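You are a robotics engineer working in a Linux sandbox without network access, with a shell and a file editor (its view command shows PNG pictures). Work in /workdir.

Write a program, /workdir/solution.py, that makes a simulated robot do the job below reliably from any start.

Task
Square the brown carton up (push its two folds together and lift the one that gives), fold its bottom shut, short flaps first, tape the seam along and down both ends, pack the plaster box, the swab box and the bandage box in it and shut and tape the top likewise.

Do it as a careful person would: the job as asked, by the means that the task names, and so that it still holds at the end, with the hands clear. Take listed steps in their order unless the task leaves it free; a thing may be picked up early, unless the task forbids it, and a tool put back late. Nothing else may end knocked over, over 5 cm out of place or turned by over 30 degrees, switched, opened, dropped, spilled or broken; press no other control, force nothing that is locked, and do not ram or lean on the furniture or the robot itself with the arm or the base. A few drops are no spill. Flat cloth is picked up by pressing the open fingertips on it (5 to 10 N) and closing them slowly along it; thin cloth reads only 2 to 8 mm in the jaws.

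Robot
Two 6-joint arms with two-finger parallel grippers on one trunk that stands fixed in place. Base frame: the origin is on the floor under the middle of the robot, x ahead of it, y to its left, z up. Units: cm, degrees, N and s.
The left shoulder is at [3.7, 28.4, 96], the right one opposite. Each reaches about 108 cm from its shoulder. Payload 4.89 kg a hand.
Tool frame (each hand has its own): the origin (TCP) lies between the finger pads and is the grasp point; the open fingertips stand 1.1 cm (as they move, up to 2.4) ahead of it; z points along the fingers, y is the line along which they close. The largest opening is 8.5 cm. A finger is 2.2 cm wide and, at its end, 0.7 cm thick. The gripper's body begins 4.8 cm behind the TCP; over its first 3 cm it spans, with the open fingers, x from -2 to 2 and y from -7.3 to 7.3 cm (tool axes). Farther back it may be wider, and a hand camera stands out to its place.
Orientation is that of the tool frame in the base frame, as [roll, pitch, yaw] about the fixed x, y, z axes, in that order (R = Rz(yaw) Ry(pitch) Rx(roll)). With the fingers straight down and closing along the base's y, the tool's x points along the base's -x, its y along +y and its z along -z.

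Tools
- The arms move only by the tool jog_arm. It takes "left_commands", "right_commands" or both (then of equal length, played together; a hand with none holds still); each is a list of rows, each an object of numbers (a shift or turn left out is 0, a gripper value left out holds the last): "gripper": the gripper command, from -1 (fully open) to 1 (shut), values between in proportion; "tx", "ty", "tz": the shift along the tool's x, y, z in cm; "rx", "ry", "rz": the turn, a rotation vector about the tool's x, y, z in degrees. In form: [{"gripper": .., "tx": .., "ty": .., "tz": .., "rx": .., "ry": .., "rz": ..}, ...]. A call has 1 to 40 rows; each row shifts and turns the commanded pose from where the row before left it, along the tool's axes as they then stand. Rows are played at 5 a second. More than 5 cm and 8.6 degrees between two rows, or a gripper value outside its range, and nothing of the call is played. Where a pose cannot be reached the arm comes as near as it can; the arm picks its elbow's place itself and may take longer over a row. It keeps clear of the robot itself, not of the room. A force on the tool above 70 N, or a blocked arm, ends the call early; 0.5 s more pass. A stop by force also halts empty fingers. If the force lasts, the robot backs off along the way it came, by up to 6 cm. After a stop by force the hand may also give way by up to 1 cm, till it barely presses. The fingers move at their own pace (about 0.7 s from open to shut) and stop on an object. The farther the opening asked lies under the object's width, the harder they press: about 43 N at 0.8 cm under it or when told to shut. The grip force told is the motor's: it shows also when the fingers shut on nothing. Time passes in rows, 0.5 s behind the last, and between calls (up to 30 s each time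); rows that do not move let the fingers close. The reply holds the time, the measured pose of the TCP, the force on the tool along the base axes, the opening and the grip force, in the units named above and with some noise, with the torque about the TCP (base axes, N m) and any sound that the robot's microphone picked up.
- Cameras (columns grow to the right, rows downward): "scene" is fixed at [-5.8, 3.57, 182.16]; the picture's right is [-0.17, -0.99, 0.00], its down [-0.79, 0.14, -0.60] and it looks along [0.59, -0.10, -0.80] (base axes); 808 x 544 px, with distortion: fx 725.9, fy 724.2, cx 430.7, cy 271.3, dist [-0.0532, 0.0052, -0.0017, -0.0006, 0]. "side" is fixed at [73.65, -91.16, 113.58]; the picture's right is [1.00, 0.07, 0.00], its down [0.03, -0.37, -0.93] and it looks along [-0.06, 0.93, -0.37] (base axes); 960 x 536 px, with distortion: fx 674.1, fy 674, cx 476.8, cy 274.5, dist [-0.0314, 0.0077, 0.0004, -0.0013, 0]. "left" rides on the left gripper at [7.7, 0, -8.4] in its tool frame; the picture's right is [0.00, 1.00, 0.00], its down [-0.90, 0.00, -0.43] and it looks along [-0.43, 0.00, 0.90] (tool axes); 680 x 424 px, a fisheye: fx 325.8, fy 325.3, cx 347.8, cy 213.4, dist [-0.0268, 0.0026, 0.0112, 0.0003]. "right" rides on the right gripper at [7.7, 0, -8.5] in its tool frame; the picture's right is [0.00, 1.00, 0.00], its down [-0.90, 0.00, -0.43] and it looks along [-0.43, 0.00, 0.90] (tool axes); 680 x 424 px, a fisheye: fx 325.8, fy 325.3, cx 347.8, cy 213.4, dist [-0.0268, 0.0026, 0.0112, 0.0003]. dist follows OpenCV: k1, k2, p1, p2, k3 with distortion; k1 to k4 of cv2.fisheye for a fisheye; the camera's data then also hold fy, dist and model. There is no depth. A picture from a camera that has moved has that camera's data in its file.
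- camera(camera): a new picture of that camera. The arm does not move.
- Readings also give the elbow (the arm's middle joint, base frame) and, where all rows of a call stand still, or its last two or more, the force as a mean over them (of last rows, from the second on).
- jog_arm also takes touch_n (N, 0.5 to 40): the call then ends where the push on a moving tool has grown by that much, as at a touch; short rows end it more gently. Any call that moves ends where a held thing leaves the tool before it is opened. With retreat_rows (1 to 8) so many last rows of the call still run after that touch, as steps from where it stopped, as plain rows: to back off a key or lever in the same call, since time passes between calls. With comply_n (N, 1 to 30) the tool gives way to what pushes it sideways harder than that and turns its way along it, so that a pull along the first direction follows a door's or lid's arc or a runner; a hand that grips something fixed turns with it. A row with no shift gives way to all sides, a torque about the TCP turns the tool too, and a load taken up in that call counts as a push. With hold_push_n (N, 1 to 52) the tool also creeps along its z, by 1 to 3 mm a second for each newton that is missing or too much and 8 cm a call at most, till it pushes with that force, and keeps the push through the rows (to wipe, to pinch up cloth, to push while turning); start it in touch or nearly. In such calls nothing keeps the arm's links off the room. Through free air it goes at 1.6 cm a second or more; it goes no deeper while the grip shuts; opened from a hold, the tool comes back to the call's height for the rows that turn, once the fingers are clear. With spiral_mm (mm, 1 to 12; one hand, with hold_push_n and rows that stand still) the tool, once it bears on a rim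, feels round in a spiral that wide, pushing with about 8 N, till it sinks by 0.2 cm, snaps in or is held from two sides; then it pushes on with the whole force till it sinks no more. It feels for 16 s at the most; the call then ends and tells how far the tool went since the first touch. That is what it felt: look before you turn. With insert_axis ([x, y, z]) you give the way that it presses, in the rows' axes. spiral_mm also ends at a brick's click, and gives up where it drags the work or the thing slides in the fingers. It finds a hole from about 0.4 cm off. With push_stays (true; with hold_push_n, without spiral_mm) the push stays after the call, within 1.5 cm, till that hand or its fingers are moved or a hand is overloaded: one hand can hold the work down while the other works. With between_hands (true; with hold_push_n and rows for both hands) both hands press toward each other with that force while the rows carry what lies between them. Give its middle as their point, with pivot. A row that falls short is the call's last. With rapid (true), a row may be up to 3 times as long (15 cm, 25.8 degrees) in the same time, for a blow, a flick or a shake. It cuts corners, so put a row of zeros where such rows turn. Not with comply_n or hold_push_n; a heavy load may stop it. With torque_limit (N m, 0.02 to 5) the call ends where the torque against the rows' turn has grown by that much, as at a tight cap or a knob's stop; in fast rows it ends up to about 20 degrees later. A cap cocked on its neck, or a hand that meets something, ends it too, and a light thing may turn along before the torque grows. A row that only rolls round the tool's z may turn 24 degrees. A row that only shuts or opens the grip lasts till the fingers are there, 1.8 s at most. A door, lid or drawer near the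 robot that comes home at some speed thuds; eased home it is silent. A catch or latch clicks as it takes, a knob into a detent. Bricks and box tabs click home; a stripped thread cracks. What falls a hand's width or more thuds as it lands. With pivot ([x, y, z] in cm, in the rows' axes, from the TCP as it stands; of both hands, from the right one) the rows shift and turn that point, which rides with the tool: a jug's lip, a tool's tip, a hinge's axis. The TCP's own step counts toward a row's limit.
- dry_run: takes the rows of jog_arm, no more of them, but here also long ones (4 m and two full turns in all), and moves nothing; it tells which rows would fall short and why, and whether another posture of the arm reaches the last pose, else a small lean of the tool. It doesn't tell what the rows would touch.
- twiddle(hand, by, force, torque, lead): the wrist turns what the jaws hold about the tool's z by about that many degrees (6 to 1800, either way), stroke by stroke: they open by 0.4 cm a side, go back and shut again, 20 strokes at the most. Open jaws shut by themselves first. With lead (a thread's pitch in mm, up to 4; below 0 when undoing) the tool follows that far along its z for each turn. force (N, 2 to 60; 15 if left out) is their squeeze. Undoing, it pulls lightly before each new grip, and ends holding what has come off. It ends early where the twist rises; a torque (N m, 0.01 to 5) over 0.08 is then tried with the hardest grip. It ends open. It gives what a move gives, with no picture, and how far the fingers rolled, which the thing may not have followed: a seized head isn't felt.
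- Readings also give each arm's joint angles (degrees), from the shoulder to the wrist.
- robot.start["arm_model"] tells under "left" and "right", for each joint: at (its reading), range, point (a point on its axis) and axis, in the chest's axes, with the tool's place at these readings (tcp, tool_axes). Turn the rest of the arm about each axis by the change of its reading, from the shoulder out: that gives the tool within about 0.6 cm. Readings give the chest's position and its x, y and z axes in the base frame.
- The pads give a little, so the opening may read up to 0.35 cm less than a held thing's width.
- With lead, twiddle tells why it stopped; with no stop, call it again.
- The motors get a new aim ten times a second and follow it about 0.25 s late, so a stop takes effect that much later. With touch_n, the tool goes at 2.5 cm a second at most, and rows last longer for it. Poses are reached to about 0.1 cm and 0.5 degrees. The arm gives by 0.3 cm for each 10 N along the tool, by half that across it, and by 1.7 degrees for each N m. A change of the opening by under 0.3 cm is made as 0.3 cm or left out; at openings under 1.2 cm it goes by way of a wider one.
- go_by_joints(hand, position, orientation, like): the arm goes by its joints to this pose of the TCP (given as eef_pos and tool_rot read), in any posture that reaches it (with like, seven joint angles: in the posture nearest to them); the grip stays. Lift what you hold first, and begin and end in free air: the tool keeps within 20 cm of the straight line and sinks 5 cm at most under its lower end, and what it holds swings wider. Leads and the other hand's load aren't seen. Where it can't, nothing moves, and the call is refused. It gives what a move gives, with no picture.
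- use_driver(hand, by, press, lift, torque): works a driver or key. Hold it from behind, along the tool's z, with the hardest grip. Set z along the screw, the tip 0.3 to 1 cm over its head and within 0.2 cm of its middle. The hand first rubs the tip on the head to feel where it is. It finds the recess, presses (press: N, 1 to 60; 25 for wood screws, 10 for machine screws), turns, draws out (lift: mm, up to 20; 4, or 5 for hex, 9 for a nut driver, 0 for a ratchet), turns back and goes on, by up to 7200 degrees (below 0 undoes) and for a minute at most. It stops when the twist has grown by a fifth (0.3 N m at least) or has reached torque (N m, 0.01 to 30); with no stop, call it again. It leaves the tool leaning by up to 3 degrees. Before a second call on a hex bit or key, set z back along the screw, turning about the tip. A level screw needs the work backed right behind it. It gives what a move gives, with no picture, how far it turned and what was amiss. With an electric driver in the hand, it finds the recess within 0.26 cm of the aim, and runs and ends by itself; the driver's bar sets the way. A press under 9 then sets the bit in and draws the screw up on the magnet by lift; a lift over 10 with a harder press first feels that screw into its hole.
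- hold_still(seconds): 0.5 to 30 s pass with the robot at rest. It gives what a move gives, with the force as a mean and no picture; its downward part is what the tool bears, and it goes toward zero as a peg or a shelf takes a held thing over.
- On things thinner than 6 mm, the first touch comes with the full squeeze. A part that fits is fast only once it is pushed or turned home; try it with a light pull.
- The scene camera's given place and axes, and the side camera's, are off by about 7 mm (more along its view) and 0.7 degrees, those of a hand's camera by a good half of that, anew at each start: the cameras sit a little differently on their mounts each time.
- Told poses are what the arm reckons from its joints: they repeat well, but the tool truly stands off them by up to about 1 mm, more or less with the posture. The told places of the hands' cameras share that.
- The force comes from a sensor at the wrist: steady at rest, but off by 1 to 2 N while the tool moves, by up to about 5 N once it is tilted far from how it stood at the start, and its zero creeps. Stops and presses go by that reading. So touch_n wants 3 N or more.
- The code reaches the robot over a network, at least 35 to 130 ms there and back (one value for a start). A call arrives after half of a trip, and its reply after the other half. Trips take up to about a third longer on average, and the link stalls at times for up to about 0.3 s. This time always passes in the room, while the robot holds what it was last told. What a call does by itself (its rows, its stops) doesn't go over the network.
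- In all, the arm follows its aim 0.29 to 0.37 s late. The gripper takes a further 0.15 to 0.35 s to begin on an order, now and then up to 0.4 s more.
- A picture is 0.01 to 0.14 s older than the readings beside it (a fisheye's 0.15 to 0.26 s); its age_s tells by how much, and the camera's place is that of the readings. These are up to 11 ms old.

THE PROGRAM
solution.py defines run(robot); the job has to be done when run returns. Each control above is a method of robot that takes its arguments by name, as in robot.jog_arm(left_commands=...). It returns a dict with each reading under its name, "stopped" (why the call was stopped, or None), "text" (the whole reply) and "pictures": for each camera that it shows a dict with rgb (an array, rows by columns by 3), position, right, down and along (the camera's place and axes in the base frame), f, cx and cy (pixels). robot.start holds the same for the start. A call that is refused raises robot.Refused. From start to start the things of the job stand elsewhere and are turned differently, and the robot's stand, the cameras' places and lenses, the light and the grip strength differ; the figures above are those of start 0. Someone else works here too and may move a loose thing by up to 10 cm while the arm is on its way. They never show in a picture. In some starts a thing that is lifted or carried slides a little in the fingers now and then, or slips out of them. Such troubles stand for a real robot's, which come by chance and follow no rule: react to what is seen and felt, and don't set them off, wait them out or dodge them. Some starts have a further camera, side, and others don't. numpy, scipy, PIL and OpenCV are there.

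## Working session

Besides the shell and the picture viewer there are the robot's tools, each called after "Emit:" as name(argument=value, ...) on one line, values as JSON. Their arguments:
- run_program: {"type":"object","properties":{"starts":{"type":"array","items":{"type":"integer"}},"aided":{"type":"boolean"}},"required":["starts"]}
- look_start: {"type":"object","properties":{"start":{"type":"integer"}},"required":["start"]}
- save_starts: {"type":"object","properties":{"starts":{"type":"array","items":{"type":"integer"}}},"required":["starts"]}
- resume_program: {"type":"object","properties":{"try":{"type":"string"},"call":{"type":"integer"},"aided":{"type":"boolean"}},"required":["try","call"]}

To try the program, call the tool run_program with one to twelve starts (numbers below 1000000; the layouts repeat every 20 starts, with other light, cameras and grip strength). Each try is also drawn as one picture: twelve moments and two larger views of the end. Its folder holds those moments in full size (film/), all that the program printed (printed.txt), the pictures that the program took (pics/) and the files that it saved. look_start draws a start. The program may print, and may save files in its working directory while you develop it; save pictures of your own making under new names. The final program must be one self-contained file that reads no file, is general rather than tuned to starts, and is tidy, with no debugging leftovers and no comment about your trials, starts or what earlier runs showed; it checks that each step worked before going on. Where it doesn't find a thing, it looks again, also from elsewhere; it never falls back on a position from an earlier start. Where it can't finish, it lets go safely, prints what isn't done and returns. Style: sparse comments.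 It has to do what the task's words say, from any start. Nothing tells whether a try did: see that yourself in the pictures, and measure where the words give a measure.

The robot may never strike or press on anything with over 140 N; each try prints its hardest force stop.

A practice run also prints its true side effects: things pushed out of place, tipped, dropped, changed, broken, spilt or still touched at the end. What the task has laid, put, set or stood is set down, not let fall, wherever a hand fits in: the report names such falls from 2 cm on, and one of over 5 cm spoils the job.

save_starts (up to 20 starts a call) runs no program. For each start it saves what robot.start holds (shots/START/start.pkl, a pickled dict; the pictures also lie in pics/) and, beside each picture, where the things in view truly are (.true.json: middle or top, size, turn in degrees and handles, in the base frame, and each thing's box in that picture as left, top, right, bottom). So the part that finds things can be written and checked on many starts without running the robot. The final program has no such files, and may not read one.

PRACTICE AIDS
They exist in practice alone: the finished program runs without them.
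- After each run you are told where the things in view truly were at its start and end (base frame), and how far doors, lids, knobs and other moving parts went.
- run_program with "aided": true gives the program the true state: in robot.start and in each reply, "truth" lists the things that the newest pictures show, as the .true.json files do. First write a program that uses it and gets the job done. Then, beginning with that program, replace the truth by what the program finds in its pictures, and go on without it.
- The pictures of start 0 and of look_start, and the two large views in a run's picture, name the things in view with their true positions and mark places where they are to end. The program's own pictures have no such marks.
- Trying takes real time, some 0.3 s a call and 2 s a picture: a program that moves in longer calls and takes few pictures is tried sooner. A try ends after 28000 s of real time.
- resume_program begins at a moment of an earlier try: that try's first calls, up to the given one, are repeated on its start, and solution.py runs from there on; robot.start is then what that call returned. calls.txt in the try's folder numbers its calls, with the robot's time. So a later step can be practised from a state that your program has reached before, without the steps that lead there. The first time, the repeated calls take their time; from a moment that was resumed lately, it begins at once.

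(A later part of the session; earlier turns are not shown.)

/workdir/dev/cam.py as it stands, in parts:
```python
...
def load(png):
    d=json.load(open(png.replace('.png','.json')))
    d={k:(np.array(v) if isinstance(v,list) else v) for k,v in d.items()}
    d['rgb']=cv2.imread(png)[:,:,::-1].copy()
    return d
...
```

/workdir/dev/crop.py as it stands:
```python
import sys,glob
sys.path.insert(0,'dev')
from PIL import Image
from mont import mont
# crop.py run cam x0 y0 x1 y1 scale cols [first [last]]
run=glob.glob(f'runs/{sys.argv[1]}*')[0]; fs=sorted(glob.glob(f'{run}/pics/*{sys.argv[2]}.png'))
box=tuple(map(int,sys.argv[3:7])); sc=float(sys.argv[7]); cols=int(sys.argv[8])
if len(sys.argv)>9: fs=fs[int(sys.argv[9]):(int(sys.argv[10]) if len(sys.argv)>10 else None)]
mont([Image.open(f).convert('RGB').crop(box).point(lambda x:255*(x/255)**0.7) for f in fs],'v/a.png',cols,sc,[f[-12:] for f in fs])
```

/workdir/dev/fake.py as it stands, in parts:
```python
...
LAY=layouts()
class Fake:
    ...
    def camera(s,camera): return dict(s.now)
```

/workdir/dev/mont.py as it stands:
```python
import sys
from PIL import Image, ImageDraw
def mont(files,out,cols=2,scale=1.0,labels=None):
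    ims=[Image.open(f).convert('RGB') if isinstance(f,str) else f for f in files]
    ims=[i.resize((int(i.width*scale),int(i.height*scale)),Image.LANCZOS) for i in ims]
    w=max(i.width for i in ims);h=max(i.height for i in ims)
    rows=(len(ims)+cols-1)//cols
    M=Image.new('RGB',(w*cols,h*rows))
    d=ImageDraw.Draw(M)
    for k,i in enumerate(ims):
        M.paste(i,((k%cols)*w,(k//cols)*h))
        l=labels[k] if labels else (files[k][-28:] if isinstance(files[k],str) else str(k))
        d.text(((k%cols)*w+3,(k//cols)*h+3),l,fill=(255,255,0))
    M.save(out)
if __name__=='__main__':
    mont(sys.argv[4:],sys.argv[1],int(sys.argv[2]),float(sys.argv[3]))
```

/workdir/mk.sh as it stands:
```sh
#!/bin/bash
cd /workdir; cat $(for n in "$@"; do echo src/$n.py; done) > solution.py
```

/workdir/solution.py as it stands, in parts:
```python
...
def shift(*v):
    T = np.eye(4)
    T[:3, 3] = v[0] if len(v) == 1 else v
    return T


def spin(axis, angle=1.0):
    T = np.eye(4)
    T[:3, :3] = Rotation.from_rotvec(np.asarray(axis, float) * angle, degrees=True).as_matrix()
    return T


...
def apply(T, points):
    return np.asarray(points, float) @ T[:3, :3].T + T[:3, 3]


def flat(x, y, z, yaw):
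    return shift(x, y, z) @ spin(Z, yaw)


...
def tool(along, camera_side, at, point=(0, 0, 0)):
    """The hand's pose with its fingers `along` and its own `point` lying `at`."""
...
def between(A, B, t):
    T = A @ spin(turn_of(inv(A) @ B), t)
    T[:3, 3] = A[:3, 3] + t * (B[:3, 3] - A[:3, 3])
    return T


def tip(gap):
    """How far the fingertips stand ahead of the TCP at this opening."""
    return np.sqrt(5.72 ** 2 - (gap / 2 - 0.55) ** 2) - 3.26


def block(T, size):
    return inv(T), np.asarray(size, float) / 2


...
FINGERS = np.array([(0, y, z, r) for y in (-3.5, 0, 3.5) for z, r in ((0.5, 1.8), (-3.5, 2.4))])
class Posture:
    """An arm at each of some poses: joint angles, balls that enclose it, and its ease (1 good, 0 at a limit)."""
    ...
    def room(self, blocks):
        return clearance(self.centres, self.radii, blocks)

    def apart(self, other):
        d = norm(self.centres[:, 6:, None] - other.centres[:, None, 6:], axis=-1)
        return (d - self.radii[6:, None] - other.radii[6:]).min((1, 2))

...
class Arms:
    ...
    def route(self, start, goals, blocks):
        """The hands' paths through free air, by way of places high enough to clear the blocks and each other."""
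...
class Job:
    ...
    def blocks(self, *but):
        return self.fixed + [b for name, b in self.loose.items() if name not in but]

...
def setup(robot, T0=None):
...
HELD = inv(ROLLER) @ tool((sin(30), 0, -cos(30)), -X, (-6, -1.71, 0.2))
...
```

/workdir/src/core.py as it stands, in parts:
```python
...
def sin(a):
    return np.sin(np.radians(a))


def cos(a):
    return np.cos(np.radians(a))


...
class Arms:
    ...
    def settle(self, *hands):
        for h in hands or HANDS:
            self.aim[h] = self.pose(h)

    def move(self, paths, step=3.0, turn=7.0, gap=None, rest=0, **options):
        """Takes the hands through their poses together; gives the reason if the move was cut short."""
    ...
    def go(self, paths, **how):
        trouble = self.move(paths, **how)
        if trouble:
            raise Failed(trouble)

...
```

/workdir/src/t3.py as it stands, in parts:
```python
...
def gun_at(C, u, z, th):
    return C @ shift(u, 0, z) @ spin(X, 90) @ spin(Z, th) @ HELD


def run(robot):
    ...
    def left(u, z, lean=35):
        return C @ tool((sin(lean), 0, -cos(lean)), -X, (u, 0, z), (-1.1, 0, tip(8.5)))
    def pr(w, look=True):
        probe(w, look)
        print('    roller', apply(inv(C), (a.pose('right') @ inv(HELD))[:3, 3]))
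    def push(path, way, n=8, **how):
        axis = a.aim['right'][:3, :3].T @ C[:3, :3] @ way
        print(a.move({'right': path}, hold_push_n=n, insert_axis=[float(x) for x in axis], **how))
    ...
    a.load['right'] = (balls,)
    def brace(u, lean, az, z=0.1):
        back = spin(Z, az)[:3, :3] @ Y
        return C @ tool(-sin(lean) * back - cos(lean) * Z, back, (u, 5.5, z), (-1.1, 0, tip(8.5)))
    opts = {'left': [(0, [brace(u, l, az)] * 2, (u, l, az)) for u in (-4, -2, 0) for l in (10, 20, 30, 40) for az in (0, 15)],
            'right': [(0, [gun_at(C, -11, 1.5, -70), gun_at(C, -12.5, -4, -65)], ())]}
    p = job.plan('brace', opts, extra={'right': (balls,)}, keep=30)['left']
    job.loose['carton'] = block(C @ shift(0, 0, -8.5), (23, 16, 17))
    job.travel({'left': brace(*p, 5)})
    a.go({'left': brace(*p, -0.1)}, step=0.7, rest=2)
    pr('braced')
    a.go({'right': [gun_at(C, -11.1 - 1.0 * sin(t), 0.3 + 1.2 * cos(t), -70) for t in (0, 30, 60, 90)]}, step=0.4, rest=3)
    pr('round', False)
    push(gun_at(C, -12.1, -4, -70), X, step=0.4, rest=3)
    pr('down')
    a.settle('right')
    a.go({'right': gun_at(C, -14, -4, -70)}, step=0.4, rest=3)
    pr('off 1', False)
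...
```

Emit:
resume_program(try="021_start13", call=68, aided=true)

```text
start 13: the program ran to its end; ended at 215 s after 10 calls; force stops 0; side effects: carton back bottom is still touched; picture: runs/022_start13/film.png
truly, at the start (base frame, cm): brown carton middle [65.0, -7.1, 72.2], turned -45.0 degrees; plaster box middle [42.1, 6.0, 73.6], turned -45.0 degrees; brown carton inside top [62.0, -10.1, 79.8], turned -45.0 degrees; swab box middle [48.8, 12.7, 73.9], turned -45.0 degrees; bandage box middle [58.8, 17.6, 73.8], turned 11.0 degrees; brown carton back bottom flap middle [69.5, -23.8, 73.1], turned to 0.0 degrees (shut 90.0, open 0.0); brown carton right bottom flap middle [72.3, -26.0, 72.4], turned to -0.0 degrees (shut 90.0, open 0.0); brown carton back wall middle [75.6, -17.7, 73.1], turned to 178.0 degrees (shut 90.0, open 0.0); brown carton right wall middle [78.1, -20.2, 72.4], turned to 2.0 degrees (shut 90.0, open 0.0); brown carton front bottom flap middle [58.9, -13.2, 72.2], turned to 0.0 degrees (shut 90.0, open 0.0); brown carton right top flap middle [83.9, -14.3, 72.4], turned to -0.0 degrees (shut 90.0, open 0.0); brown carton back top flap middle [81.7, -11.6, 73.1], turned to 0.0 degrees (shut 90.0, open 0.0); brown carton left bottom flap middle [56.7, -10.4, 72.8], turned to 0.0 degrees (shut 90.0, open 0.0); red tape gun middle [96.5, -32.9, 74.9], turned 45.0 degrees; brown carton left wall middle [62.5, -4.6, 72.8], turned to 2.0 degrees (shut 90.0, open 0.0); brown carton front top flap middle [71.1, -1.0, 72.2], turned to 0.0 degrees (shut 90.0, open 0.0)
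truly, at the end (base frame, cm): brown carton middle [58.8, -16.6, 84.4], turned -50.0 degrees; plaster box middle [42.1, 6.0, 73.6], turned -45.0 degrees; brown carton inside top [64.7, -11.7, 88.6], turned -50.0 degrees; swab box middle [48.8, 12.7, 73.9], turned -45.0 degrees; bandage box middle [58.8, 17.6, 73.8], turned 11.0 degrees; brown carton back bottom flap middle [67.9, -9.4, 89.2], turned to 89.4 degrees (shut 90.0, open 0.0); brown carton back wall middle [70.8, -7.0, 84.4], turned to 91.4 degrees (shut 90.0, open 0.0); brown carton right bottom flap middle [69.6, -17.4, 88.8], turned to 89.7 degrees (shut 90.0, open 0.0); brown carton left bottom flap middle [60.0, -6.2, 88.8], turned to 89.6 degrees (shut 90.0, open 0.0); brown carton front bottom flap middle [61.1, -14.6, 91.5], turned to 53.0 degrees (shut 90.0, open 0.0); brown carton right wall middle [71.9, -20.4, 84.4], turned to 88.6 degrees (shut 90.0, open 0.0); brown carton left wall middle [57.6, -3.2, 84.4], turned to 88.6 degrees (shut 90.0, open 0.0); brown carton back top flap middle [70.6, -7.2, 75.7], turned to 3.4 degrees (shut 90.0, open 0.0); brown carton right top flap middle [71.9, -20.4, 76.1], turned to -0.0 degrees (shut 90.0, open 0.0); brown carton left top flap middle [57.6, -3.2, 76.1], turned to -0.0 degrees (shut 90.0, open 0.0); brown carton front top flap middle [58.8, -16.6, 75.8], turned to 0.4 degrees (shut 90.0, open 0.0)
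truly, parts that move: brown carton back bottom flap turns from 90 (shut) to 0 (open) degrees: 0 at the start, 0 to 89.4 on the way, 89.4 at the end; brown carton right bottom flap turns from 90 (shut) to 0 (open) degrees: -0 at the start, -0 to 89.7 on the way, 89.7 at the end; brown carton back wall turns from 90 (shut) to 0 (open) degrees: 178 at the start, 91 to 178 on the way, 91.4 at the end; brown carton right wall turns from 90 (shut) to 0 (open) degrees: 2 at the start, 2 to 89 on the way, 88.6 at the end; brown carton front bottom flap turns from 90 (shut) to 0 (open) degrees: 0 at the start, 0 to 86.7 on the way, 53 at the end; brown carton right top flap turns from 90 (shut) to 0 (open) degrees: -0 at the start, -0 to -0 on the way, -0 at the end; brown carton back top flap turns from 90 (shut) to 0 (open) degrees: 0 at the start, 0 to 3.4 on the way, 3.4 at the end; brown carton left bottom flap turns from 90 (shut) to 0 (open) degrees: 0 at the start, 0 to 89.6 on the way, 89.6 at the end
plan brace 0.95 {'left': (0, 30, 0), 'right': ()}
[braced] t=198.3  []
    l [0.07 6.94 1.68] e [ 0.07 -0.07  1.38] F [-2.5 -2.2 28.7] T [0.32 0.18 0.02] g 8.55 [  21   55   43   83   65 -124]
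    r [-14.86  -0.24  16.91] e [-0.03 -0.02  0.02] F [1.7 0.9 1.6] T [-0.2   0.18  0.16] g 0.0 [ 28  13 124 199  89 157]
    STATE backB=89 backT=3 backW=91 frontB=53 frontT=0 leftB=90 leftT=-0 leftW=89 rightB=90 rightT=-0 rightW=89
     brown carton [-0.18 -7.26 -4.7 ] yaw 0.3 tilt 90
    roller [-11.04  -0.08  -3.2 ]
[round] t=203.4  []
    l [0.06 6.94 1.68] e [ 0.06 -0.06  1.38] F [-3.  -1.9 28.6] T [0.32 0.12 0.07] g 8.55 [  21   55   43   83   65 -123]
    r [-15.93  -0.21  20.43] e [-0.06 -0.01  0.01] F [1.2 1.7 2.1] T [-0.31  0.16  0.09] g 0.0 [ 29  10 122 194  90 158]
    roller [-12.21   0.05   0.3 ]
None
[down] t=206.9  []
    l [0.06 6.96 1.67] e [ 0.06 -0.05  1.37] F [-3.  -1.7 28.6] T [0.34 0.12 0.07] g 8.55 [  21   55   43   83   65 -123]
    r [-12.12  -0.27  16.14] e [ 3.75 -0.07  0.02] F [1.2 0.4 1.8] T [-0.21  0.16  0.12] g 0.0 [ 24  14 125 201  86 155]
    STATE backB=89 backT=3 backW=91 frontB=53 frontT=0 leftB=90 leftT=-0 leftW=89 rightB=90 rightT=-0 rightW=89
     brown carton [-0.11 -7.18 -4.7 ] yaw 0.3 tilt 90
    roller [-8.4  -0.01 -3.99]
[off 1] t=211.4  []
    l [0.06 6.96 1.67] e [ 0.06 -0.05  1.37] F [-2.8 -1.8 28.4] T [0.35 0.11 0.07] g 8.55 [  21   55   43   83   65 -123]
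    r [-17.73  -0.24  16.1 ] e [ 0.04 -0.04 -0.02] F [2.2 1.1 1.2] T [-0.14  0.21  0.21] g 0.0 [ 32  15 124 200  93 159]
    roller [-13.89  -0.1   -4.01]
[off 2] t=214.5  []
    l [0.06 6.97 1.67] e [ 0.06 -0.04  1.37] F [-2.9 -1.6 28.4] T [0.31 0.09 0.09] g 8.55 [  21   55   43   83   65 -123]
    r [-22.67  -0.26  16.05] e [ 0.1  -0.06 -0.07] F [1.5 1.  1.6] T [-0.19  0.18  0.13] g 0.0 [ 38  16 122 200  99 162]
    STATE backB=89 backT=3 backW=91 frontB=53 frontT=0 leftB=90 leftT=-0 leftW=89 rightB=90 rightT=-0 rightW=89
     brown carton [-0.11 -7.18 -4.7 ] yaw 0.3 tilt 90
    roller [-18.83  -0.12  -4.06]
```

```bash
cd /workdir && paste runs/021_start13/calls.txt runs/022_start13/calls.txt | tail -30; ls runs/022_start13/film
```

```text
49 146.3 s camera	49 146.3 s camera
50 146.4 s camera	50 146.4 s camera
51 146.5 s camera	51 146.5 s camera
52 152.7 s jog_arm	52 152.7 s jog_arm
53 155.9 s jog_arm	53 155.9 s jog_arm
54 158.2 s jog_arm	54 158.2 s jog_arm
55 159.9 s jog_arm	55 159.9 s jog_arm
56 166.6 s jog_arm	56 166.4 s jog_arm
57 169.9 s jog_arm	57 169.7 s jog_arm
58 170.0 s camera	58 169.8 s camera
59 173.0 s jog_arm	59 172.8 s jog_arm
60 173.1 s camera	60 172.9 s camera
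61 177.1 s jog_arm	61 176.9 s jog_arm
62 180.8 s jog_arm	62 180.6 s jog_arm
63 180.9 s camera	63 180.7 s camera
64 182.4 s jog_arm	64 181.9 s jog_arm
65 185.4 s jog_arm	65 184.8 s jog_arm
66 190.7 s jog_arm	66 190.2 s jog_arm
67 190.8 s camera	67 190.3 s camera
68 190.9 s camera	68 190.4 s camera
	69 195.6 s jog_arm
	70 198.3 s jog_arm
	71 198.4 s camera
	72 203.4 s jog_arm
	73 206.9 s jog_arm
	74 207.0 s camera
	75 211.4 s jog_arm
	76 214.5 s jog_arm
	77 214.6 s camera
	78 214.7 s camera
00_160s.png
01_170s.png
02_170s.png
03_181s.png
04_190s.png
05_190s.png
06_203s.png
07_203s.png
08_214s.png
09_215s.png
10_215s.png
11_215s.png
```

View /workdir/runs/022_start13/film.png

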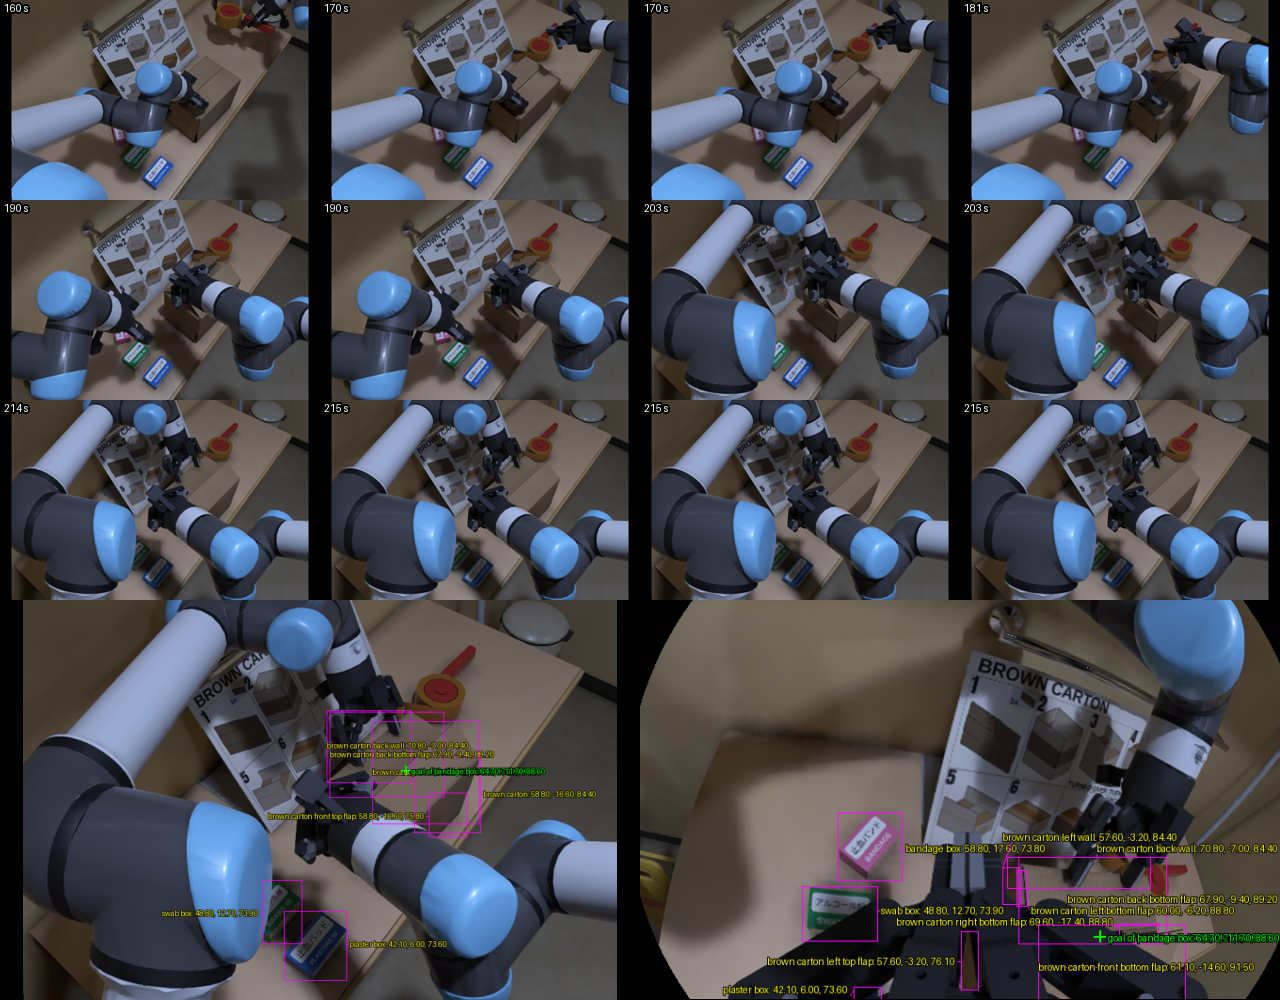

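```bash
cd /workdir
python3 - <<'EOF'
s=open('src/t3.py').read()
s=s.replace("    def brace(u","""    a.go({'right': gun_at(C, 15, -4, -80)}, rest=1)
    a.go({'right': gun_at(C, 12.3, -4, -80)}, step=1)
    push(gun_at(C, 12.3, -4, -80), -X, rest=6)
    pr('wall', False)
    a.go({'right': gun_at(C, 11.3, -0.3, -80)}, step=0.7)
    a.go({'right': [gun_at(C, 11.1 + (0.3 + t / 90) * cos(t), 0.1 + 1.15 * sin(t), -80 + t / 9) for t in (0, 30, 60, 90)]}, step=0.6)
    push(gun_at(C, 3, 1.25, -70), -Z, step=1)
    pr('top', False)
    a.settle('left')
    a.move({'left': left(-5, 4)})
    a.go({'left': [left(-5, 4), left(-28, 10, 25)]})
    push(gun_at(C, -11, 1.25, -70), -Z, step=1)
    def brace(u""").replace("(u, 5.5, z), (-1.1,","(u, 5.5, z), (1.1,").replace("brace(*p, -0.1)","brace(*p, -0.4)")
open('src/t3.py','w').write(s)
EOF
./mk.sh core steps dev lay t3
```

```text
(no output)
```

Emit:
resume_program(try="019_start13", call=55, aided=true)

```text
start 13: the program crashed; ended at 188 s after 10 calls; force stops 0; side effects: carton gun is still touched; picture: runs/023_start13/film.png
truly, at the start (base frame, cm): brown carton middle [65.0, -7.1, 72.2], turned -45.0 degrees; plaster box middle [42.1, 6.0, 73.6], turned -45.0 degrees; brown carton inside top [62.0, -10.1, 79.8], turned -45.0 degrees; swab box middle [48.8, 12.7, 73.9], turned -45.0 degrees; bandage box middle [58.8, 17.6, 73.8], turned 11.0 degrees; brown carton back bottom flap middle [69.5, -23.8, 73.1], turned to 0.0 degrees (shut 90.0, open 0.0); brown carton right bottom flap middle [72.3, -26.0, 72.4], turned to -0.0 degrees (shut 90.0, open 0.0); brown carton back wall middle [75.6, -17.7, 73.1], turned to 178.0 degrees (shut 90.0, open 0.0); brown carton right wall middle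 [78.1, -20.2, 72.4], turned to 2.0 degrees (shut 90.0, open 0.0); brown carton front bottom flap middle [58.9, -13.2, 72.2], turned to 0.0 degrees (shut 90.0, open 0.0); brown carton right top flap middle [83.9, -14.3, 72.4], turned to -0.0 degrees (shut 90.0, open 0.0); brown carton back top flap middle [81.7, -11.6, 73.1], turned to 0.0 degrees (shut 90.0, open 0.0); brown carton left bottom flap middle [56.7, -10.4, 72.8], turned to 0.0 degrees (shut 90.0, open 0.0); red tape gun middle [96.5, -32.9, 74.9], turned 45.0 degrees; brown carton left wall middle [62.5, -4.6, 72.8], turned to 2.0 degrees (shut 90.0, open 0.0); brown carton front top flap middle [71.1, -1.0, 72.2], turned to 0.0 degrees (shut 90.0, open 0.0)
truly, at the end (base frame, cm): brown carton middle [58.5, -16.8, 84.4], turned -50.0 degrees; plaster box middle [42.1, 6.0, 73.6], turned -45.0 degrees; swab box middle [48.8, 12.7, 73.9], turned -45.0 degrees; bandage box middle [58.8, 17.6, 73.8], turned 11.0 degrees; red tape gun middle [57.3, -3.3, 105.6], turned -50.0 degrees; brown carton left bottom flap middle [59.7, -6.4, 88.8], turned to 90.0 degrees (shut 90.0, open 0.0); brown carton front bottom flap middle [61.4, -14.4, 89.2], turned to 90.3 degrees (shut 90.0, open 0.0); brown carton left wall middle [57.4, -3.4, 84.4], turned to 88.9 degrees (shut 90.0, open 0.0); brown carton back bottom flap middle [67.6, -9.6, 89.2], turned to 90.2 degrees (shut 90.0, open 0.0); brown carton right bottom flap middle [69.2, -17.6, 88.8], turned to 90.0 degrees (shut 90.0, open 0.0); brown carton back wall middle [70.5, -7.2, 84.4], turned to 91.1 degrees (shut 90.0, open 0.0); brown carton left top flap middle [57.4, -3.4, 76.1], turned to -0.0 degrees (shut 90.0, open 0.0); brown carton right wall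 middle [71.6, -20.6, 84.4], turned to 88.9 degrees (shut 90.0, open 0.0); brown carton front top flap middle [58.5, -16.8, 75.8], turned to 0.6 degrees (shut 90.0, open 0.0); brown carton back top flap middle [70.5, -7.2, 75.8], turned to 0.6 degrees (shut 90.0, open 0.0); brown carton right top flap middle [71.6, -20.6, 76.2], turned to -0.0 degrees (shut 90.0, open 0.0)
truly, parts that move: brown carton back bottom flap turns from 90 (shut) to 0 (open) degrees: 0 at the start, 0 to 90.3 on the way, 90.2 at the end; brown carton right bottom flap turns from 90 (shut) to 0 (open) degrees: -0 at the start, -0 to 90 on the way, 90 at the end; brown carton back wall turns from 90 (shut) to 0 (open) degrees: 178 at the start, 91 to 178 on the way, 91.1 at the end; brown carton right wall turns from 90 (shut) to 0 (open) degrees: 2 at the start, 2 to 89 on the way, 88.9 at the end; brown carton front bottom flap turns from 90 (shut) to 0 (open) degrees: 0 at the start, 0 to 90.3 on the way, 90.3 at the end; brown carton right top flap turns from 90 (shut) to 0 (open) degrees: -0 at the start, -0 to -0 on the way, -0 at the end; brown carton back top flap turns from 90 (shut) to 0 (open) degrees: 0 at the start, -0.6 to 0.7 on the way, 0.6 at the end; brown carton left bottom flap turns from 90 (shut) to 0 (open) degrees: 0 at the start, 0 to 90 on the way, 90 at the end
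None
[wall] t=169.6  []
    l [-6.4   0.09  1.53] e [-0.02  0.01 -0.01] F [ 0.4 -0.2 28.5] T [-0.25  0.03  0.04] g 8.81 [ 27  31 104 169  77 -19]
    r [11.84 -0.36 16.43] e [-0.24 -0.16 -0.04] F [ 5.1  1.5 -1.5] T [-0.36 -0.46  0.04] g 2.21 [ -5  18 116 190  57 146]
    roller [12.49  0.12 -4.03]
None
[top] t=176.7  ['heard: rip, rip']
    l [-6.41  0.1   1.51] e [-0.03  0.03 -0.03] F [ 1.   0.3 28. ] T [-0.26  0.02  0.01] g 8.81 [ 27  31 104 169  77 -19]
    r [-1.15 -0.33 21.46] e [-0.38 -0.13  0.09] F [2.6 0.7 4.7] T [-0.24 -0.09  0.18] g 2.21 [ 10   9 121 191  74 148]
    roller [ 2.8  -0.03  1.37]
None
plan brace 0.82 {'left': (0, 40, 0), 'right': ()}
Traceback (most recent call last):
  File "solution.py", line 518, in run
    job.travel({'left': brace(*p, 5)})
    ~~~~~~~~~~^^^^^^^^^^^^^^^^^^^^^^^^
  File "solution.py", line 325, in travel
    self.arms.travel(goals, self.blocks(), **how)
    ~~~~~~~~~~~~~~~~^^^^^^^^^^^^^^^^^^^^^^^^^^^^^
  File "solution.py", line 298, in travel
    self.go({h: [p[k] for k in moved or [0]] for h, p in paths.items()}, step=step, turn=8.3, gap=gap, rest=1)
    ~~~~~~~^^^^^^^^^^^^^^^^^^^^^^^^^^^^^^^^^^^^^^^^^^^^^^^^^^^^^^^^^^^^^^^^^^^^^^^^^^^^^^^^^^^^^^^^^^^^^^^^^^^
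  File "solution.py", line 250, in go
    raise Failed(trouble)
<run_path>.Failed: stopped in row 13 (left hand): the arm was blocked; the commanded pose is now the measured one
```

View /workdir/runs/023_start13/film.png

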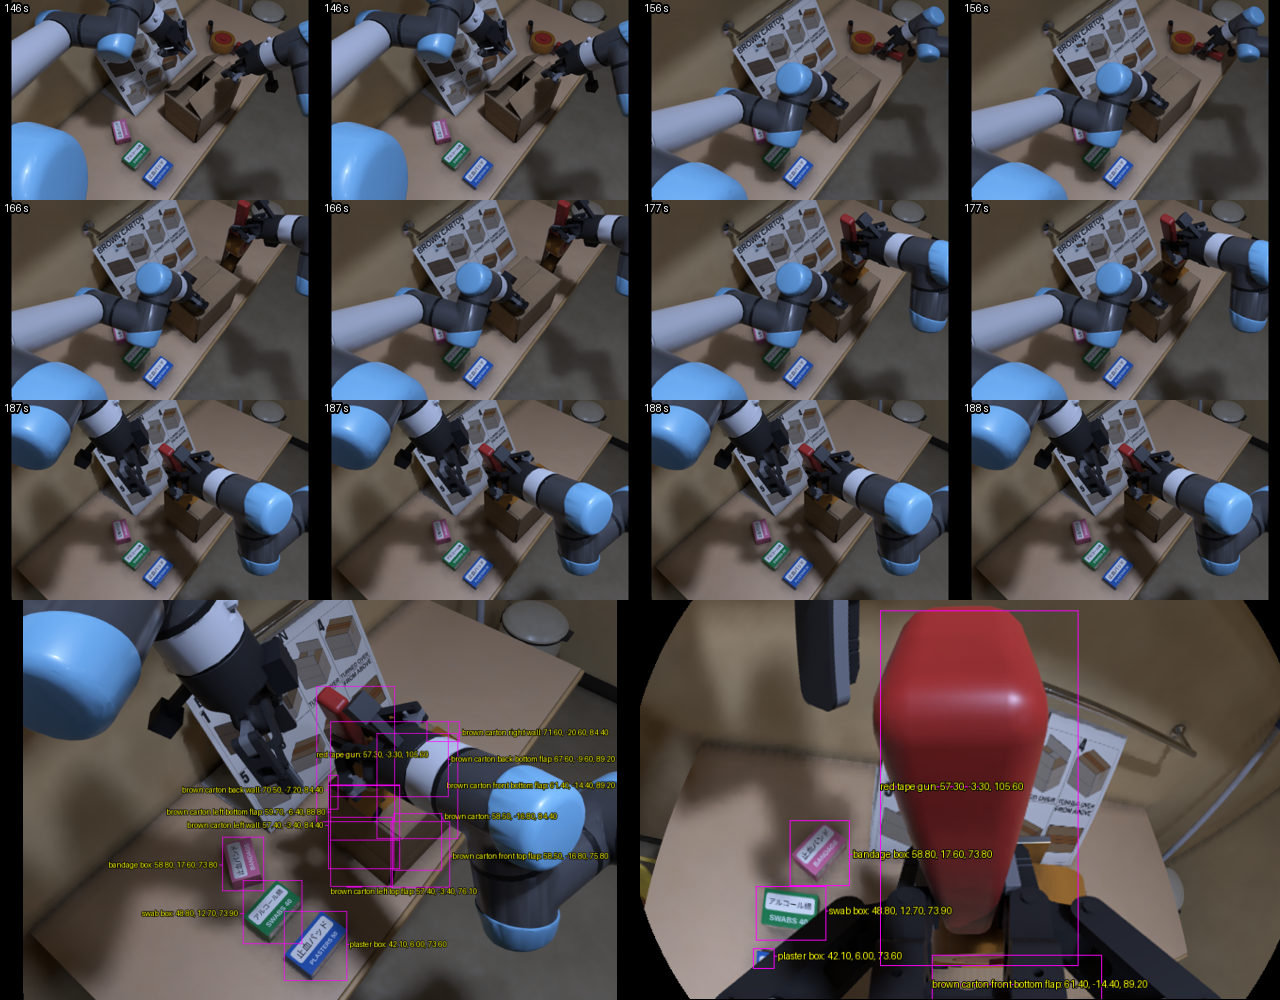

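```bash
cd /workdir && cat dev/fake.py dev/sim.py; ls runs/023_start13/pics; python3 - <<'EOF'
exec(open('solution.py').read())
import pickle
class R: pass
r=R(); r.start=pickle.load(open('shots/13/start.pkl','rb'))
job,F,T=setup(r,LAY[13]); a=job.arms
C = flat(64.4, -12.1, 89.1, -50.3)
def left(u, z, lean=35):
    return C @ tool((sin(lean), 0, -cos(lean)), -X, (u, 0, z), (-1.1, 0, tip(8.5)))
def brace(u, lean, az, z=0.1):
    back = spin(Z, az)[:3, :3] @ Y
    return C @ tool(-sin(lean) * back - cos(lean) * Z, back, (u, 5.5, z), (1.1, 0, tip(8.5)))
balls = np.array([(0, 0, 1.5, 1.6), (0, 0, -1.5, 1.6), (-4, 3, 0, 3), (-10.75, 6, 0, 5.8), (-19, 3.3, 0, 2.2), (-23, 3.3, 0, 2.2), (-27.5, 3.3, 0, 2.2)])
balls[:, :3] = apply(inv(HELD), balls[:, :3]); a.load['right']=(balls,)
job.loose['carton'] = block(C @ shift(0, 0, -8.5), (23, 16, 17))
a.aim={'left':left(-28,10,25),'right':gun_at(C,-11,1.3,-70)}
w,p=a.route(a.aim,{'left':brace(0,40,0,5)},job.blocks())
P=Posture('left',p['left'],(FINGERS,)); Q=Posture('right',[a.aim['right']]*18,(FINGERS,balls))
print(w)
for k in range(18): print(apply(inv(C),p['left'][k][:3,3]),P.q[k].round(),P.ease[k].round(2),P.room(job.blocks())[k].round(1),P.apart(Q)[k].round(1))
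EOF
```

```text
"""kinematic stand-in for the robot: follows rows exactly"""
import pickle,numpy as np,sys
from scipy.spatial.transform import Rotation as Rot
sys.path.insert(0,'/workdir/dev')
from arm import layouts
LAY=layouts()
class Fake:
    class Refused(Exception): pass
    def __init__(s,i):
        s.start=pickle.load(open(f'/workdir/shots/{i}/start.pkl','rb')); s.start['truth']=list(LAY[i].values()); s.now={k:v for k,v in s.start.items() if k!='pictures'}; s.rows=0; s.log={'left':[],'right':[]}
    def jog_arm(s,left_commands=None,right_commands=None,**kw):
        for h,rows in(('left',left_commands),('right',right_commands)):
            p=np.array(s.now[h+'_eef_pos'],float); R=Rot.from_euler('xyz',s.now[h+'_tool_rot'],degrees=True)
            for r in rows or [{}]*len(left_commands or right_commands):
                t=[r.get(k,0) for k in('tx','ty','tz')]; w=[r.get(k,0) for k in('rx','ry','rz')]
                assert np.linalg.norm(t)<=5 and np.linalg.norm(w)<=8.6
                p=p+R.apply(t); R=R*Rot.from_rotvec(w,degrees=True); T=np.eye(4); T[:3,:3]=R.as_matrix(); T[:3,3]=p; s.log[h].append(T)
            s.now[h+'_eef_pos']=p; s.now[h+'_tool_rot']=R.as_euler('xyz',degrees=True)
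        s.rows+=len(left_commands or right_commands); s.now.update(stopped=None,text='')
        return dict(s.now)
    def camera(s,camera): return dict(s.now)
import sys; sys.path.insert(0,'/workdir/dev')
from fake import *
src=''.join(open(f'/workdir/src/{n}.py').read() for n in sys.argv[1].split(','))
g={}; exec(compile(src,'sol','exec'),g); g['probe']=lambda *a,**k:{}
for i in map(int,sys.argv[2:]) if len(sys.argv)>2 else range(20):
    out=[]; g['note']=lambda *a:out.append(' '.join(map(str,a[1:])).replace("'left': ",'').replace("'right': ",''))
    r=Fake(i)
    try: g['run'](r)
    except g['Failed'] as e: out.append('FAILED '+str(e))
    if not r.rows: print(i,out); continue
    P={h:g['Posture'](h,r.log[h]) for h in r.log}; job=g['DEV']['job']
    print(i,'rows',r.rows,'ease',*[f'{P[h].ease.min():.2f}@{P[h].ease.argmin()}' for h in P],'room',*[f"{P[h].room(job.fixed).min():.1f}" for h in P],'apart %.1f@%d'%(P['left'].apart(P['right']).min(),P['left'].apart(P['right']).argmin()),'|',' | '.join(out))
-1.0930217003383695
[-31.81  -0.49  15.34] [-15. -14. 125. 132.  76. -33.] 2.02 18.3 9.0
[-34.16  -0.99  20.14] [-13. -20. 122. 123.  75. -35.] 1.72 18.0 9.7
[-37.29  -1.64  26.55] [-10. -26. 116. 109.  74. -37.] 1.33 17.6 12.4
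[-34.84  -1.19  26.55] [-11. -21. 112. 107.  73. -44.] 1.77 17.9 10.6
[-32.38  -0.74  26.55] [-12. -16. 107. 105.  71. -51.] 2.22 18.2 8.8
[-29.93  -0.28  26.55] [-13. -11. 103. 102.  70. -58.] 2.68 17.8 7.1
[-27.48   0.17  26.55] [-14.  -5.  97.  98.  68. -66.] 3.14 16.1 5.1
[-25.02   0.63  26.55] [-14.  -0.  92.  94.  67. -73.] 3.6 14.5 2.8
[-22.57   1.08  26.55] [-15.   5.  86.  90.  65. -81.] 3.69 12.9 0.9
[-20.12   1.53  26.55] [-15.  10.  79.  85.  64. -89.] 3.59 11.2 -0.3
[-17.66   1.99  26.55] [-16.  16.  72.  79.  62. -97.] 3.49 9.7 -1.2
[-15.21   2.44  26.55] [ -16.   22.   64.   73.   61. -105.] 3.4 8.1 -1.7
[-12.75   2.89  26.55] [ -17.   28.   55.   67.   60. -113.] 2.98 6.6 -1.1
[-10.3    3.35  26.55] [ -17.   35.   44.   59.   58. -121.] 1.89 5.2 0.0
[-7.85  3.8  26.55] [ -18.   44.   29.   48.   57. -130.] 0.78 3.8 1.4
[-4.71  4.43 18.55] [ -18.   47.   35.   58.   57. -129.] 1.18 3.2 -1.3
[-2.35  4.9  12.55] [ -19.   51.   37.   64.   57. -128.] 1.27 2.8 -1.9
[0.   5.37 6.55] [ -20.   57.   35.   69.   56. -128.] 1.18 2.5 2.1ls: cannot access 'runs/023_start13/pics': No such file or directory
```

```bash
cd /workdir && python3 - <<'EOF'
s=open('src/t3.py').read()
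i=s.index("    a.go({'right': gun_at(C, 15, -4, -80)}, rest=1)")
s=s[:i]+'''    def brace(u, lean, az, z=0.1):
        back = spin(Z, az)[:3, :3] @ Y
        return C @ tool(-sin(lean) * back - cos(lean) * Z, back, (u, 5.7, z), (1.1, 0, tip(8.5)))
    a.go({'right': gun_at(C, 15, -4, -80)}, rest=1)
    a.go({'right': gun_at(C, 11.3, -4, -80)}, step=0.7, rest=2)
    pr('wall', False)
    a.go({'right': gun_at(C, 11.3, -0.3, -80)}, step=0.7)
    a.go({'right': [gun_at(C, 11.1 + (0.3 + t / 90) * cos(t), 0.1 + 1.15 * sin(t), -80) for t in (0, 30, 60, 90)]}, step=0.6)
    push(gun_at(C, 7, 1.25, -80), -Z, step=1)
    pr('top', False)
    a.settle('left')
    p = (-3, 35, 0)
    a.move({'left': left(-5, 4)})
    a.go({'left': [left(-5, 4), brace(*p, 3), brace(*p, -0.4)]}, rest=2)
    pr('braced', False)
    push(gun_at(C, -11, 1.25, -70), -Z, step=1)
    pr('edge')
    a.go({'right': [gun_at(C, -11.1 - 0.3 * sin(t), 0.1 + 1.15 * cos(t), -70) for t in (0, 30, 60, 90)]}, step=0.4, rest=3)
    pr('round', False)
    a.go({'right': gun_at(C, -11.4, -4, -70)}, step=0.5, rest=3)
    pr('down')
    a.settle('right')
    a.go({'right': gun_at(C, -14, -4, -70)}, step=0.4, rest=3)
    pr('off 1', False)
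    a.go({'right': gun_at(C, -19, -4, -70)}, step=0.6, rest=3)
    pr('off 2')
    robot.camera(camera='scene')
'''
open('src/t3.py','w').write(s)
EOF
./mk.sh core steps dev lay t3; python3 - <<'EOF'
exec(open('solution.py').read())
C = flat(64.4, -12.1, 89.1, -50.3)
def left(u, z, lean=35):
    return C @ tool((sin(lean), 0, -cos(lean)), -X, (u, 0, z), (-1.1, 0, tip(8.5)))
def brace(u, lean, az, z=0.1):
    back = spin(Z, az)[:3, :3] @ Y
    return C @ tool(-sin(lean) * back - cos(lean) * Z, back, (u, 5.7, z), (1.1, 0, tip(8.5)))
balls = np.array([(0, 0, 1.5, 1.6), (0, 0, -1.5, 1.6), (-4, 3, 0, 3), (-10.75, 6, 0, 5.8), (-19, 3.3, 0, 2.2), (-23, 3.3, 0, 2.2), (-27.5, 3.3, 0, 2.2)])
balls[:, :3] = apply(inv(HELD), balls[:, :3])
P=Posture('left',[between(left(-5,4),brace(-3,35,0,3),t) for t in np.linspace(0,1,8)],(FINGERS,)); Q=Posture('right',[gun_at(C,7,1.3,-80)]*8,(FINGERS,balls)); print(P.apart(Q),P.ease)
for p in ((-3,35,0),(-3,25,0),(0,30,0),(-3,45,0)):
  P=Posture('left',[brace(*p)]*8); Q=Posture('right',[gun_at(C,u,1.3,-75) for u in np.linspace(7,-19,8)],(FINGERS,balls)); print(P.apart(Q),P.ease[0])
EOF
```

```text
[10.    9.13  8.09  7.14  6.29  5.58  5.    4.57] [4.47 3.92 3.48 3.18 3.02 3.01 3.14 2.47]
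[5.76 4.08 1.97 0.49 0.48 1.96 4.07 5.74] 2.721963875761986
[ 4.47  2.59  0.23 -1.64 -1.64  0.22  2.58  4.42] 3.2044104997640708
[ 3.6   1.53 -0.37 -0.73  0.65  3.09  4.68  7.05] 2.0597705099191805
[7.1  5.59 3.83 2.61 2.6  3.82 5.58 7.09] 2.17937236005883
```

Emit:
resume_program(try="019_start13", call=55, aided=true)

```text
start 13: the program ran to its end; ended at 197 s after 16 calls; force stops 0; side effects: carton back bottom is still touched; carton gun is still touched; picture: runs/024_start13/film.png
truly, at the start (base frame, cm): brown carton middle [65.0, -7.1, 72.2], turned -45.0 degrees; plaster box middle [42.1, 6.0, 73.6], turned -45.0 degrees; brown carton inside top [62.0, -10.1, 79.8], turned -45.0 degrees; swab box middle [48.8, 12.7, 73.9], turned -45.0 degrees; bandage box middle [58.8, 17.6, 73.8], turned 11.0 degrees; brown carton back bottom flap middle [69.5, -23.8, 73.1], turned to 0.0 degrees (shut 90.0, open 0.0); brown carton right bottom flap middle [72.3, -26.0, 72.4], turned to -0.0 degrees (shut 90.0, open 0.0); brown carton back wall middle [75.6, -17.7, 73.1], turned to 178.0 degrees (shut 90.0, open 0.0); brown carton right wall middle [78.1, -20.2, 72.4], turned to 2.0 degrees (shut 90.0, open 0.0); brown carton front bottom flap middle [58.9, -13.2, 72.2], turned to 0.0 degrees (shut 90.0, open 0.0); brown carton right top flap middle [83.9, -14.3, 72.4], turned to -0.0 degrees (shut 90.0, open 0.0); brown carton back top flap middle [81.7, -11.6, 73.1], turned to 0.0 degrees (shut 90.0, open 0.0); brown carton left bottom flap middle [56.7, -10.4, 72.8], turned to 0.0 degrees (shut 90.0, open 0.0); red tape gun middle [96.5, -32.9, 74.9], turned 45.0 degrees; brown carton left wall middle [62.5, -4.6, 72.8], turned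 to 2.0 degrees (shut 90.0, open 0.0); brown carton front top flap middle [71.1, -1.0, 72.2], turned to 0.0 degrees (shut 90.0, open 0.0)
truly, at the end (base frame, cm): brown carton middle [58.6, -16.7, 84.4], turned -50.0 degrees; plaster box middle [42.1, 6.0, 73.6], turned -45.0 degrees; brown carton inside top [64.5, -11.8, 88.6], turned -50.0 degrees; swab box middle [48.8, 12.7, 73.9], turned -45.0 degrees; bandage box middle [58.8, 17.6, 73.8], turned 11.0 degrees; brown carton back bottom flap middle [67.6, -9.6, 89.2], turned to 90.3 degrees (shut 90.0, open 0.0); brown carton left bottom flap middle [59.8, -6.3, 88.8], turned to 90.6 degrees (shut 90.0, open 0.0); brown carton back wall middle [70.6, -7.2, 84.4], turned to 91.1 degrees (shut 90.0, open 0.0); red tape gun middle [53.2, 1.3, 103.3], turned -61.0 degrees; brown carton front bottom flap middle [61.5, -14.3, 89.2], turned to 90.4 degrees (shut 90.0, open 0.0); brown carton left wall middle [57.4, -3.3, 84.4], turned to 88.9 degrees (shut 90.0, open 0.0); brown carton right bottom flap middle [69.3, -17.6, 88.8], turned to 90.5 degrees (shut 90.0, open 0.0); brown carton back top flap middle [70.5, -7.2, 75.8], turned to 1.2 degrees (shut 90.0, open 0.0); brown carton right wall middle [71.7, -20.6, 84.4], turned to 88.9 degrees (shut 90.0, open 0.0); brown carton left top flap middle [57.4, -3.3, 76.1], turned to -0.0 degrees (shut 90.0, open 0.0); brown carton front top flap middle [58.6, -16.7, 75.8], turned to 0.1 degrees (shut 90.0, open 0.0)
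truly, parts that move: brown carton back bottom flap turns from 90 (shut) to 0 (open) degrees: 0 at the start, 0 to 90.4 on the way, 90.3 at the end; brown carton right bottom flap turns from 90 (shut) to 0 (open) degrees: -0 at the start, -0 to 90.5 on the way, 90.5 at the end; brown carton back wall turns from 90 (shut) to 0 (open) degrees: 178 at the start, 91 to 178 on the way, 91.1 at the end; brown carton right wall turns from 90 (shut) to 0 (open) degrees: 2 at the start, 2 to 89 on the way, 88.9 at the end; brown carton front bottom flap turns from 90 (shut) to 0 (open) degrees: 0 at the start, 0 to 90.4 on the way, 90.4 at the end; brown carton right top flap turns from 90 (shut) to 0 (open) degrees: -0 at the start, -0 to -0 on the way, -0 at the end; brown carton back top flap turns from 90 (shut) to 0 (open) degrees: 0 at the start, -0.6 to 1.2 on the way, 1.2 at the end; brown carton left bottom flap turns from 90 (shut) to 0 (open) degrees: 0 at the start, 0 to 90.6 on the way, 90.6 at the end
.16 1.4 ]
[braced] t=180.0  []
    l [-2.99  5.51  1.74] e [0.01 0.08 0.61] F [-1.9 -2.9 14.7] T [0.3  0.1  0.05] g 8.55 [  19   51   53   84   60 -126]
    r [ 6.77 -0.3  21.94] e [-0.01 -0.1   0.22] F [ 1.7  0.  -2. ] T [-0.18  0.3   0.17] g 2.21 [ -1  10 116 183  60 150]
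    roller [7.03 0.16 1.47]
None
[edge] t=185.1  ['heard: rip, rip, rip, rip']
    l [-3.    5.5   1.73] e [0.   0.07 0.6 ] F [-1.1 -2.7 14.1] T [0.32 0.1  0.04] g 8.55 [  19   51   53   84   60 -126]
    r [-14.71  -0.39  21.36] e [ 0.06 -0.19 -0.01] F [3.6 1.  9.6] T [-0.39 -0.36  0.24] g 2.21 [ 28   9 122 194  90 156]
    STATE backB=90 backT=1 backW=91 frontB=90 frontT=0 leftB=90 leftT=-0 leftW=89 rightB=90 rightW=89
     brown carton [-0.17 -7.4  -4.7 ] yaw 0.3 tilt 90
     red tape gun [-10.79  -0.01  16.4 ] yaw 2.3 tilt 91
    roller [-10.3    0.17   1.37]
[round] t=187.8  []
    l [-3.01  5.49  1.73] e [-0.01  0.06  0.6 ] F [-1.2 -2.5 13.7] T [0.33 0.07 0.07] g 8.55 [  19   51   53   84   60 -126]
    r [-15.27  -0.39  21.18] e [-0.1  -0.19  0.96] F [ 0.3  2.1 27.3] T [-0.05 -0.74  0.27] g 2.24 [ 29  10 122 197  91 156]
    roller [-10.62   0.65   1.27]
[down] t=190.9  ['heard: rip, rip']
    l [-3.01  5.49  1.73] e [-0.01  0.06  0.6 ] F [-1.3 -3.3 14.4] T [0.33 0.07 0.09] g 8.55 [  19   51   53   84   60 -126]
    r [-15.34  -0.4   17.18] e [-0.17 -0.2   1.06] F [-1.9  3.3 27. ] T [ 0.28 -2.48  0.44] g 3.37 [ 29  15 125 206  92 153]
    STATE backB=90 backT=1 backW=91 frontB=90 frontT=0 leftB=91 leftT=-0 leftW=89 rightB=90 rightW=89
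     brown carton [-0.15 -7.54 -4.7 ] yaw 0.3 tilt 90
     red tape gun [-10.24   0.19  14.7 ] yaw -1.7 tilt 82
    roller [-9.64  0.88 -2.44]
[off 1] t=193.8  []
    l [-3.01  5.44  1.73] e [-0.01  0.01  0.6 ] F [-1.8 -4.6 15. ] T [0.34 0.07 0.09] g 8.55 [  19   51   53   84   60 -126]
    r [-17.55  -0.18  16.18] e [0.22 0.02 0.06] F [ 4.3  3.2 24.9] T [-0.17 -3.46  0.56] g 3.93 [ 32  14 123 198  94 157]
    roller [-13.17  -0.52  -3.82]
[off 2] t=196.9  []
    l [-3.01  5.5   1.73] e [-0.01  0.07  0.6 ] F [-1.7 -3.  14.7] T [0.33 0.09 0.06] g 8.55 [  19   51   53   84   60 -126]
    r [-22.51  -0.28  16.35] e [ 0.26 -0.08  0.23] F [ 4.1  0.5 20.4] T [-0.6  -2.79  0.22] g 3.96 [ 39  15 121 195 100 162]
    STATE backB=90 backT=1 backW=91 frontB=90 frontT=0 leftB=91 leftT=-0 leftW=89 rightB=90 rightW=89
     brown carton [-0.17 -7.4  -4.7 ] yaw 0.3 tilt 90
     red tape gun [-17.46  -0.06  14.2 ] yaw -10.7 tilt 72
    roller [-18.62  -0.94  -3.74]
```

```bash
cd /workdir && python3 dev/crop.py 024 side 280 20 610 380 1.6 3; tail -17 runs/024_start13/calls.txt; head -12 runs/024_start13/printed.txt
```

```text
55 159.9 s jog_arm
56 166.2 s jog_arm
57 168.5 s jog_arm
58 170.6 s jog_arm
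59 172.4 s jog_arm
60 174.1 s jog_arm
61 175.6 s jog_arm
62 180.0 s jog_arm
63 185.1 s jog_arm
64 185.2 s camera
65 187.8 s jog_arm
66 190.9 s jog_arm
67 191.0 s camera
68 193.8 s jog_arm
69 196.9 s jog_arm
70 197.0 s camera
71 197.1 s camera
[wall] t=168.5  ['heard: rip']
    l [-6.4   0.09  1.53] e [-0.02  0.01 -0.01] F [ 0.1  0.1 28.4] T [-0.28  0.   -0.02] g 8.81 [ 27  31 104 169  77 -19]
    r [11.3  -0.35 16.44] e [ 0.22 -0.15 -0.03] F [ 7.9  1.4 -1.7] T [-0.32 -0.88  0.06] g 2.21 [ -5  18 117 190  58 146]
    roller [12.3   0.09 -4.01]
None
[top] t=174.1  ['heard: rip']
    l [-6.41  0.08  1.53] e [-0.02  0.01 -0.01] F [ 1.1  0.2 28. ] T [-0.25 -0.   -0.02] g 8.81 [ 27  31 104 169  77 -19]
    r [ 6.84 -0.34 21.87] e [ 0.06 -0.14  0.15] F [2.7 0.5 6.9] T [-0.29  0.01  0.16] g 2.21 [ -1  11 116 183  60 150]
    roller [7.21 0.16 1.4 ]
[braced] t=180.0  []
    l [-2.99  5.51  1.74] e [0.01 0.08 0.61] F [-1.9 -2.9 14.7] T [0.3  0.1  0.05] g 8.55 [  19   51   53   84   60 -126]
    r [ 6.77 -0.3  21.94] e [-0.01 -0.1   0.22] F [ 1.7  0.  -2. ] T [-0.18  0.3   0.17] g 2.21 [ -1  10 116 183  60 150]
```

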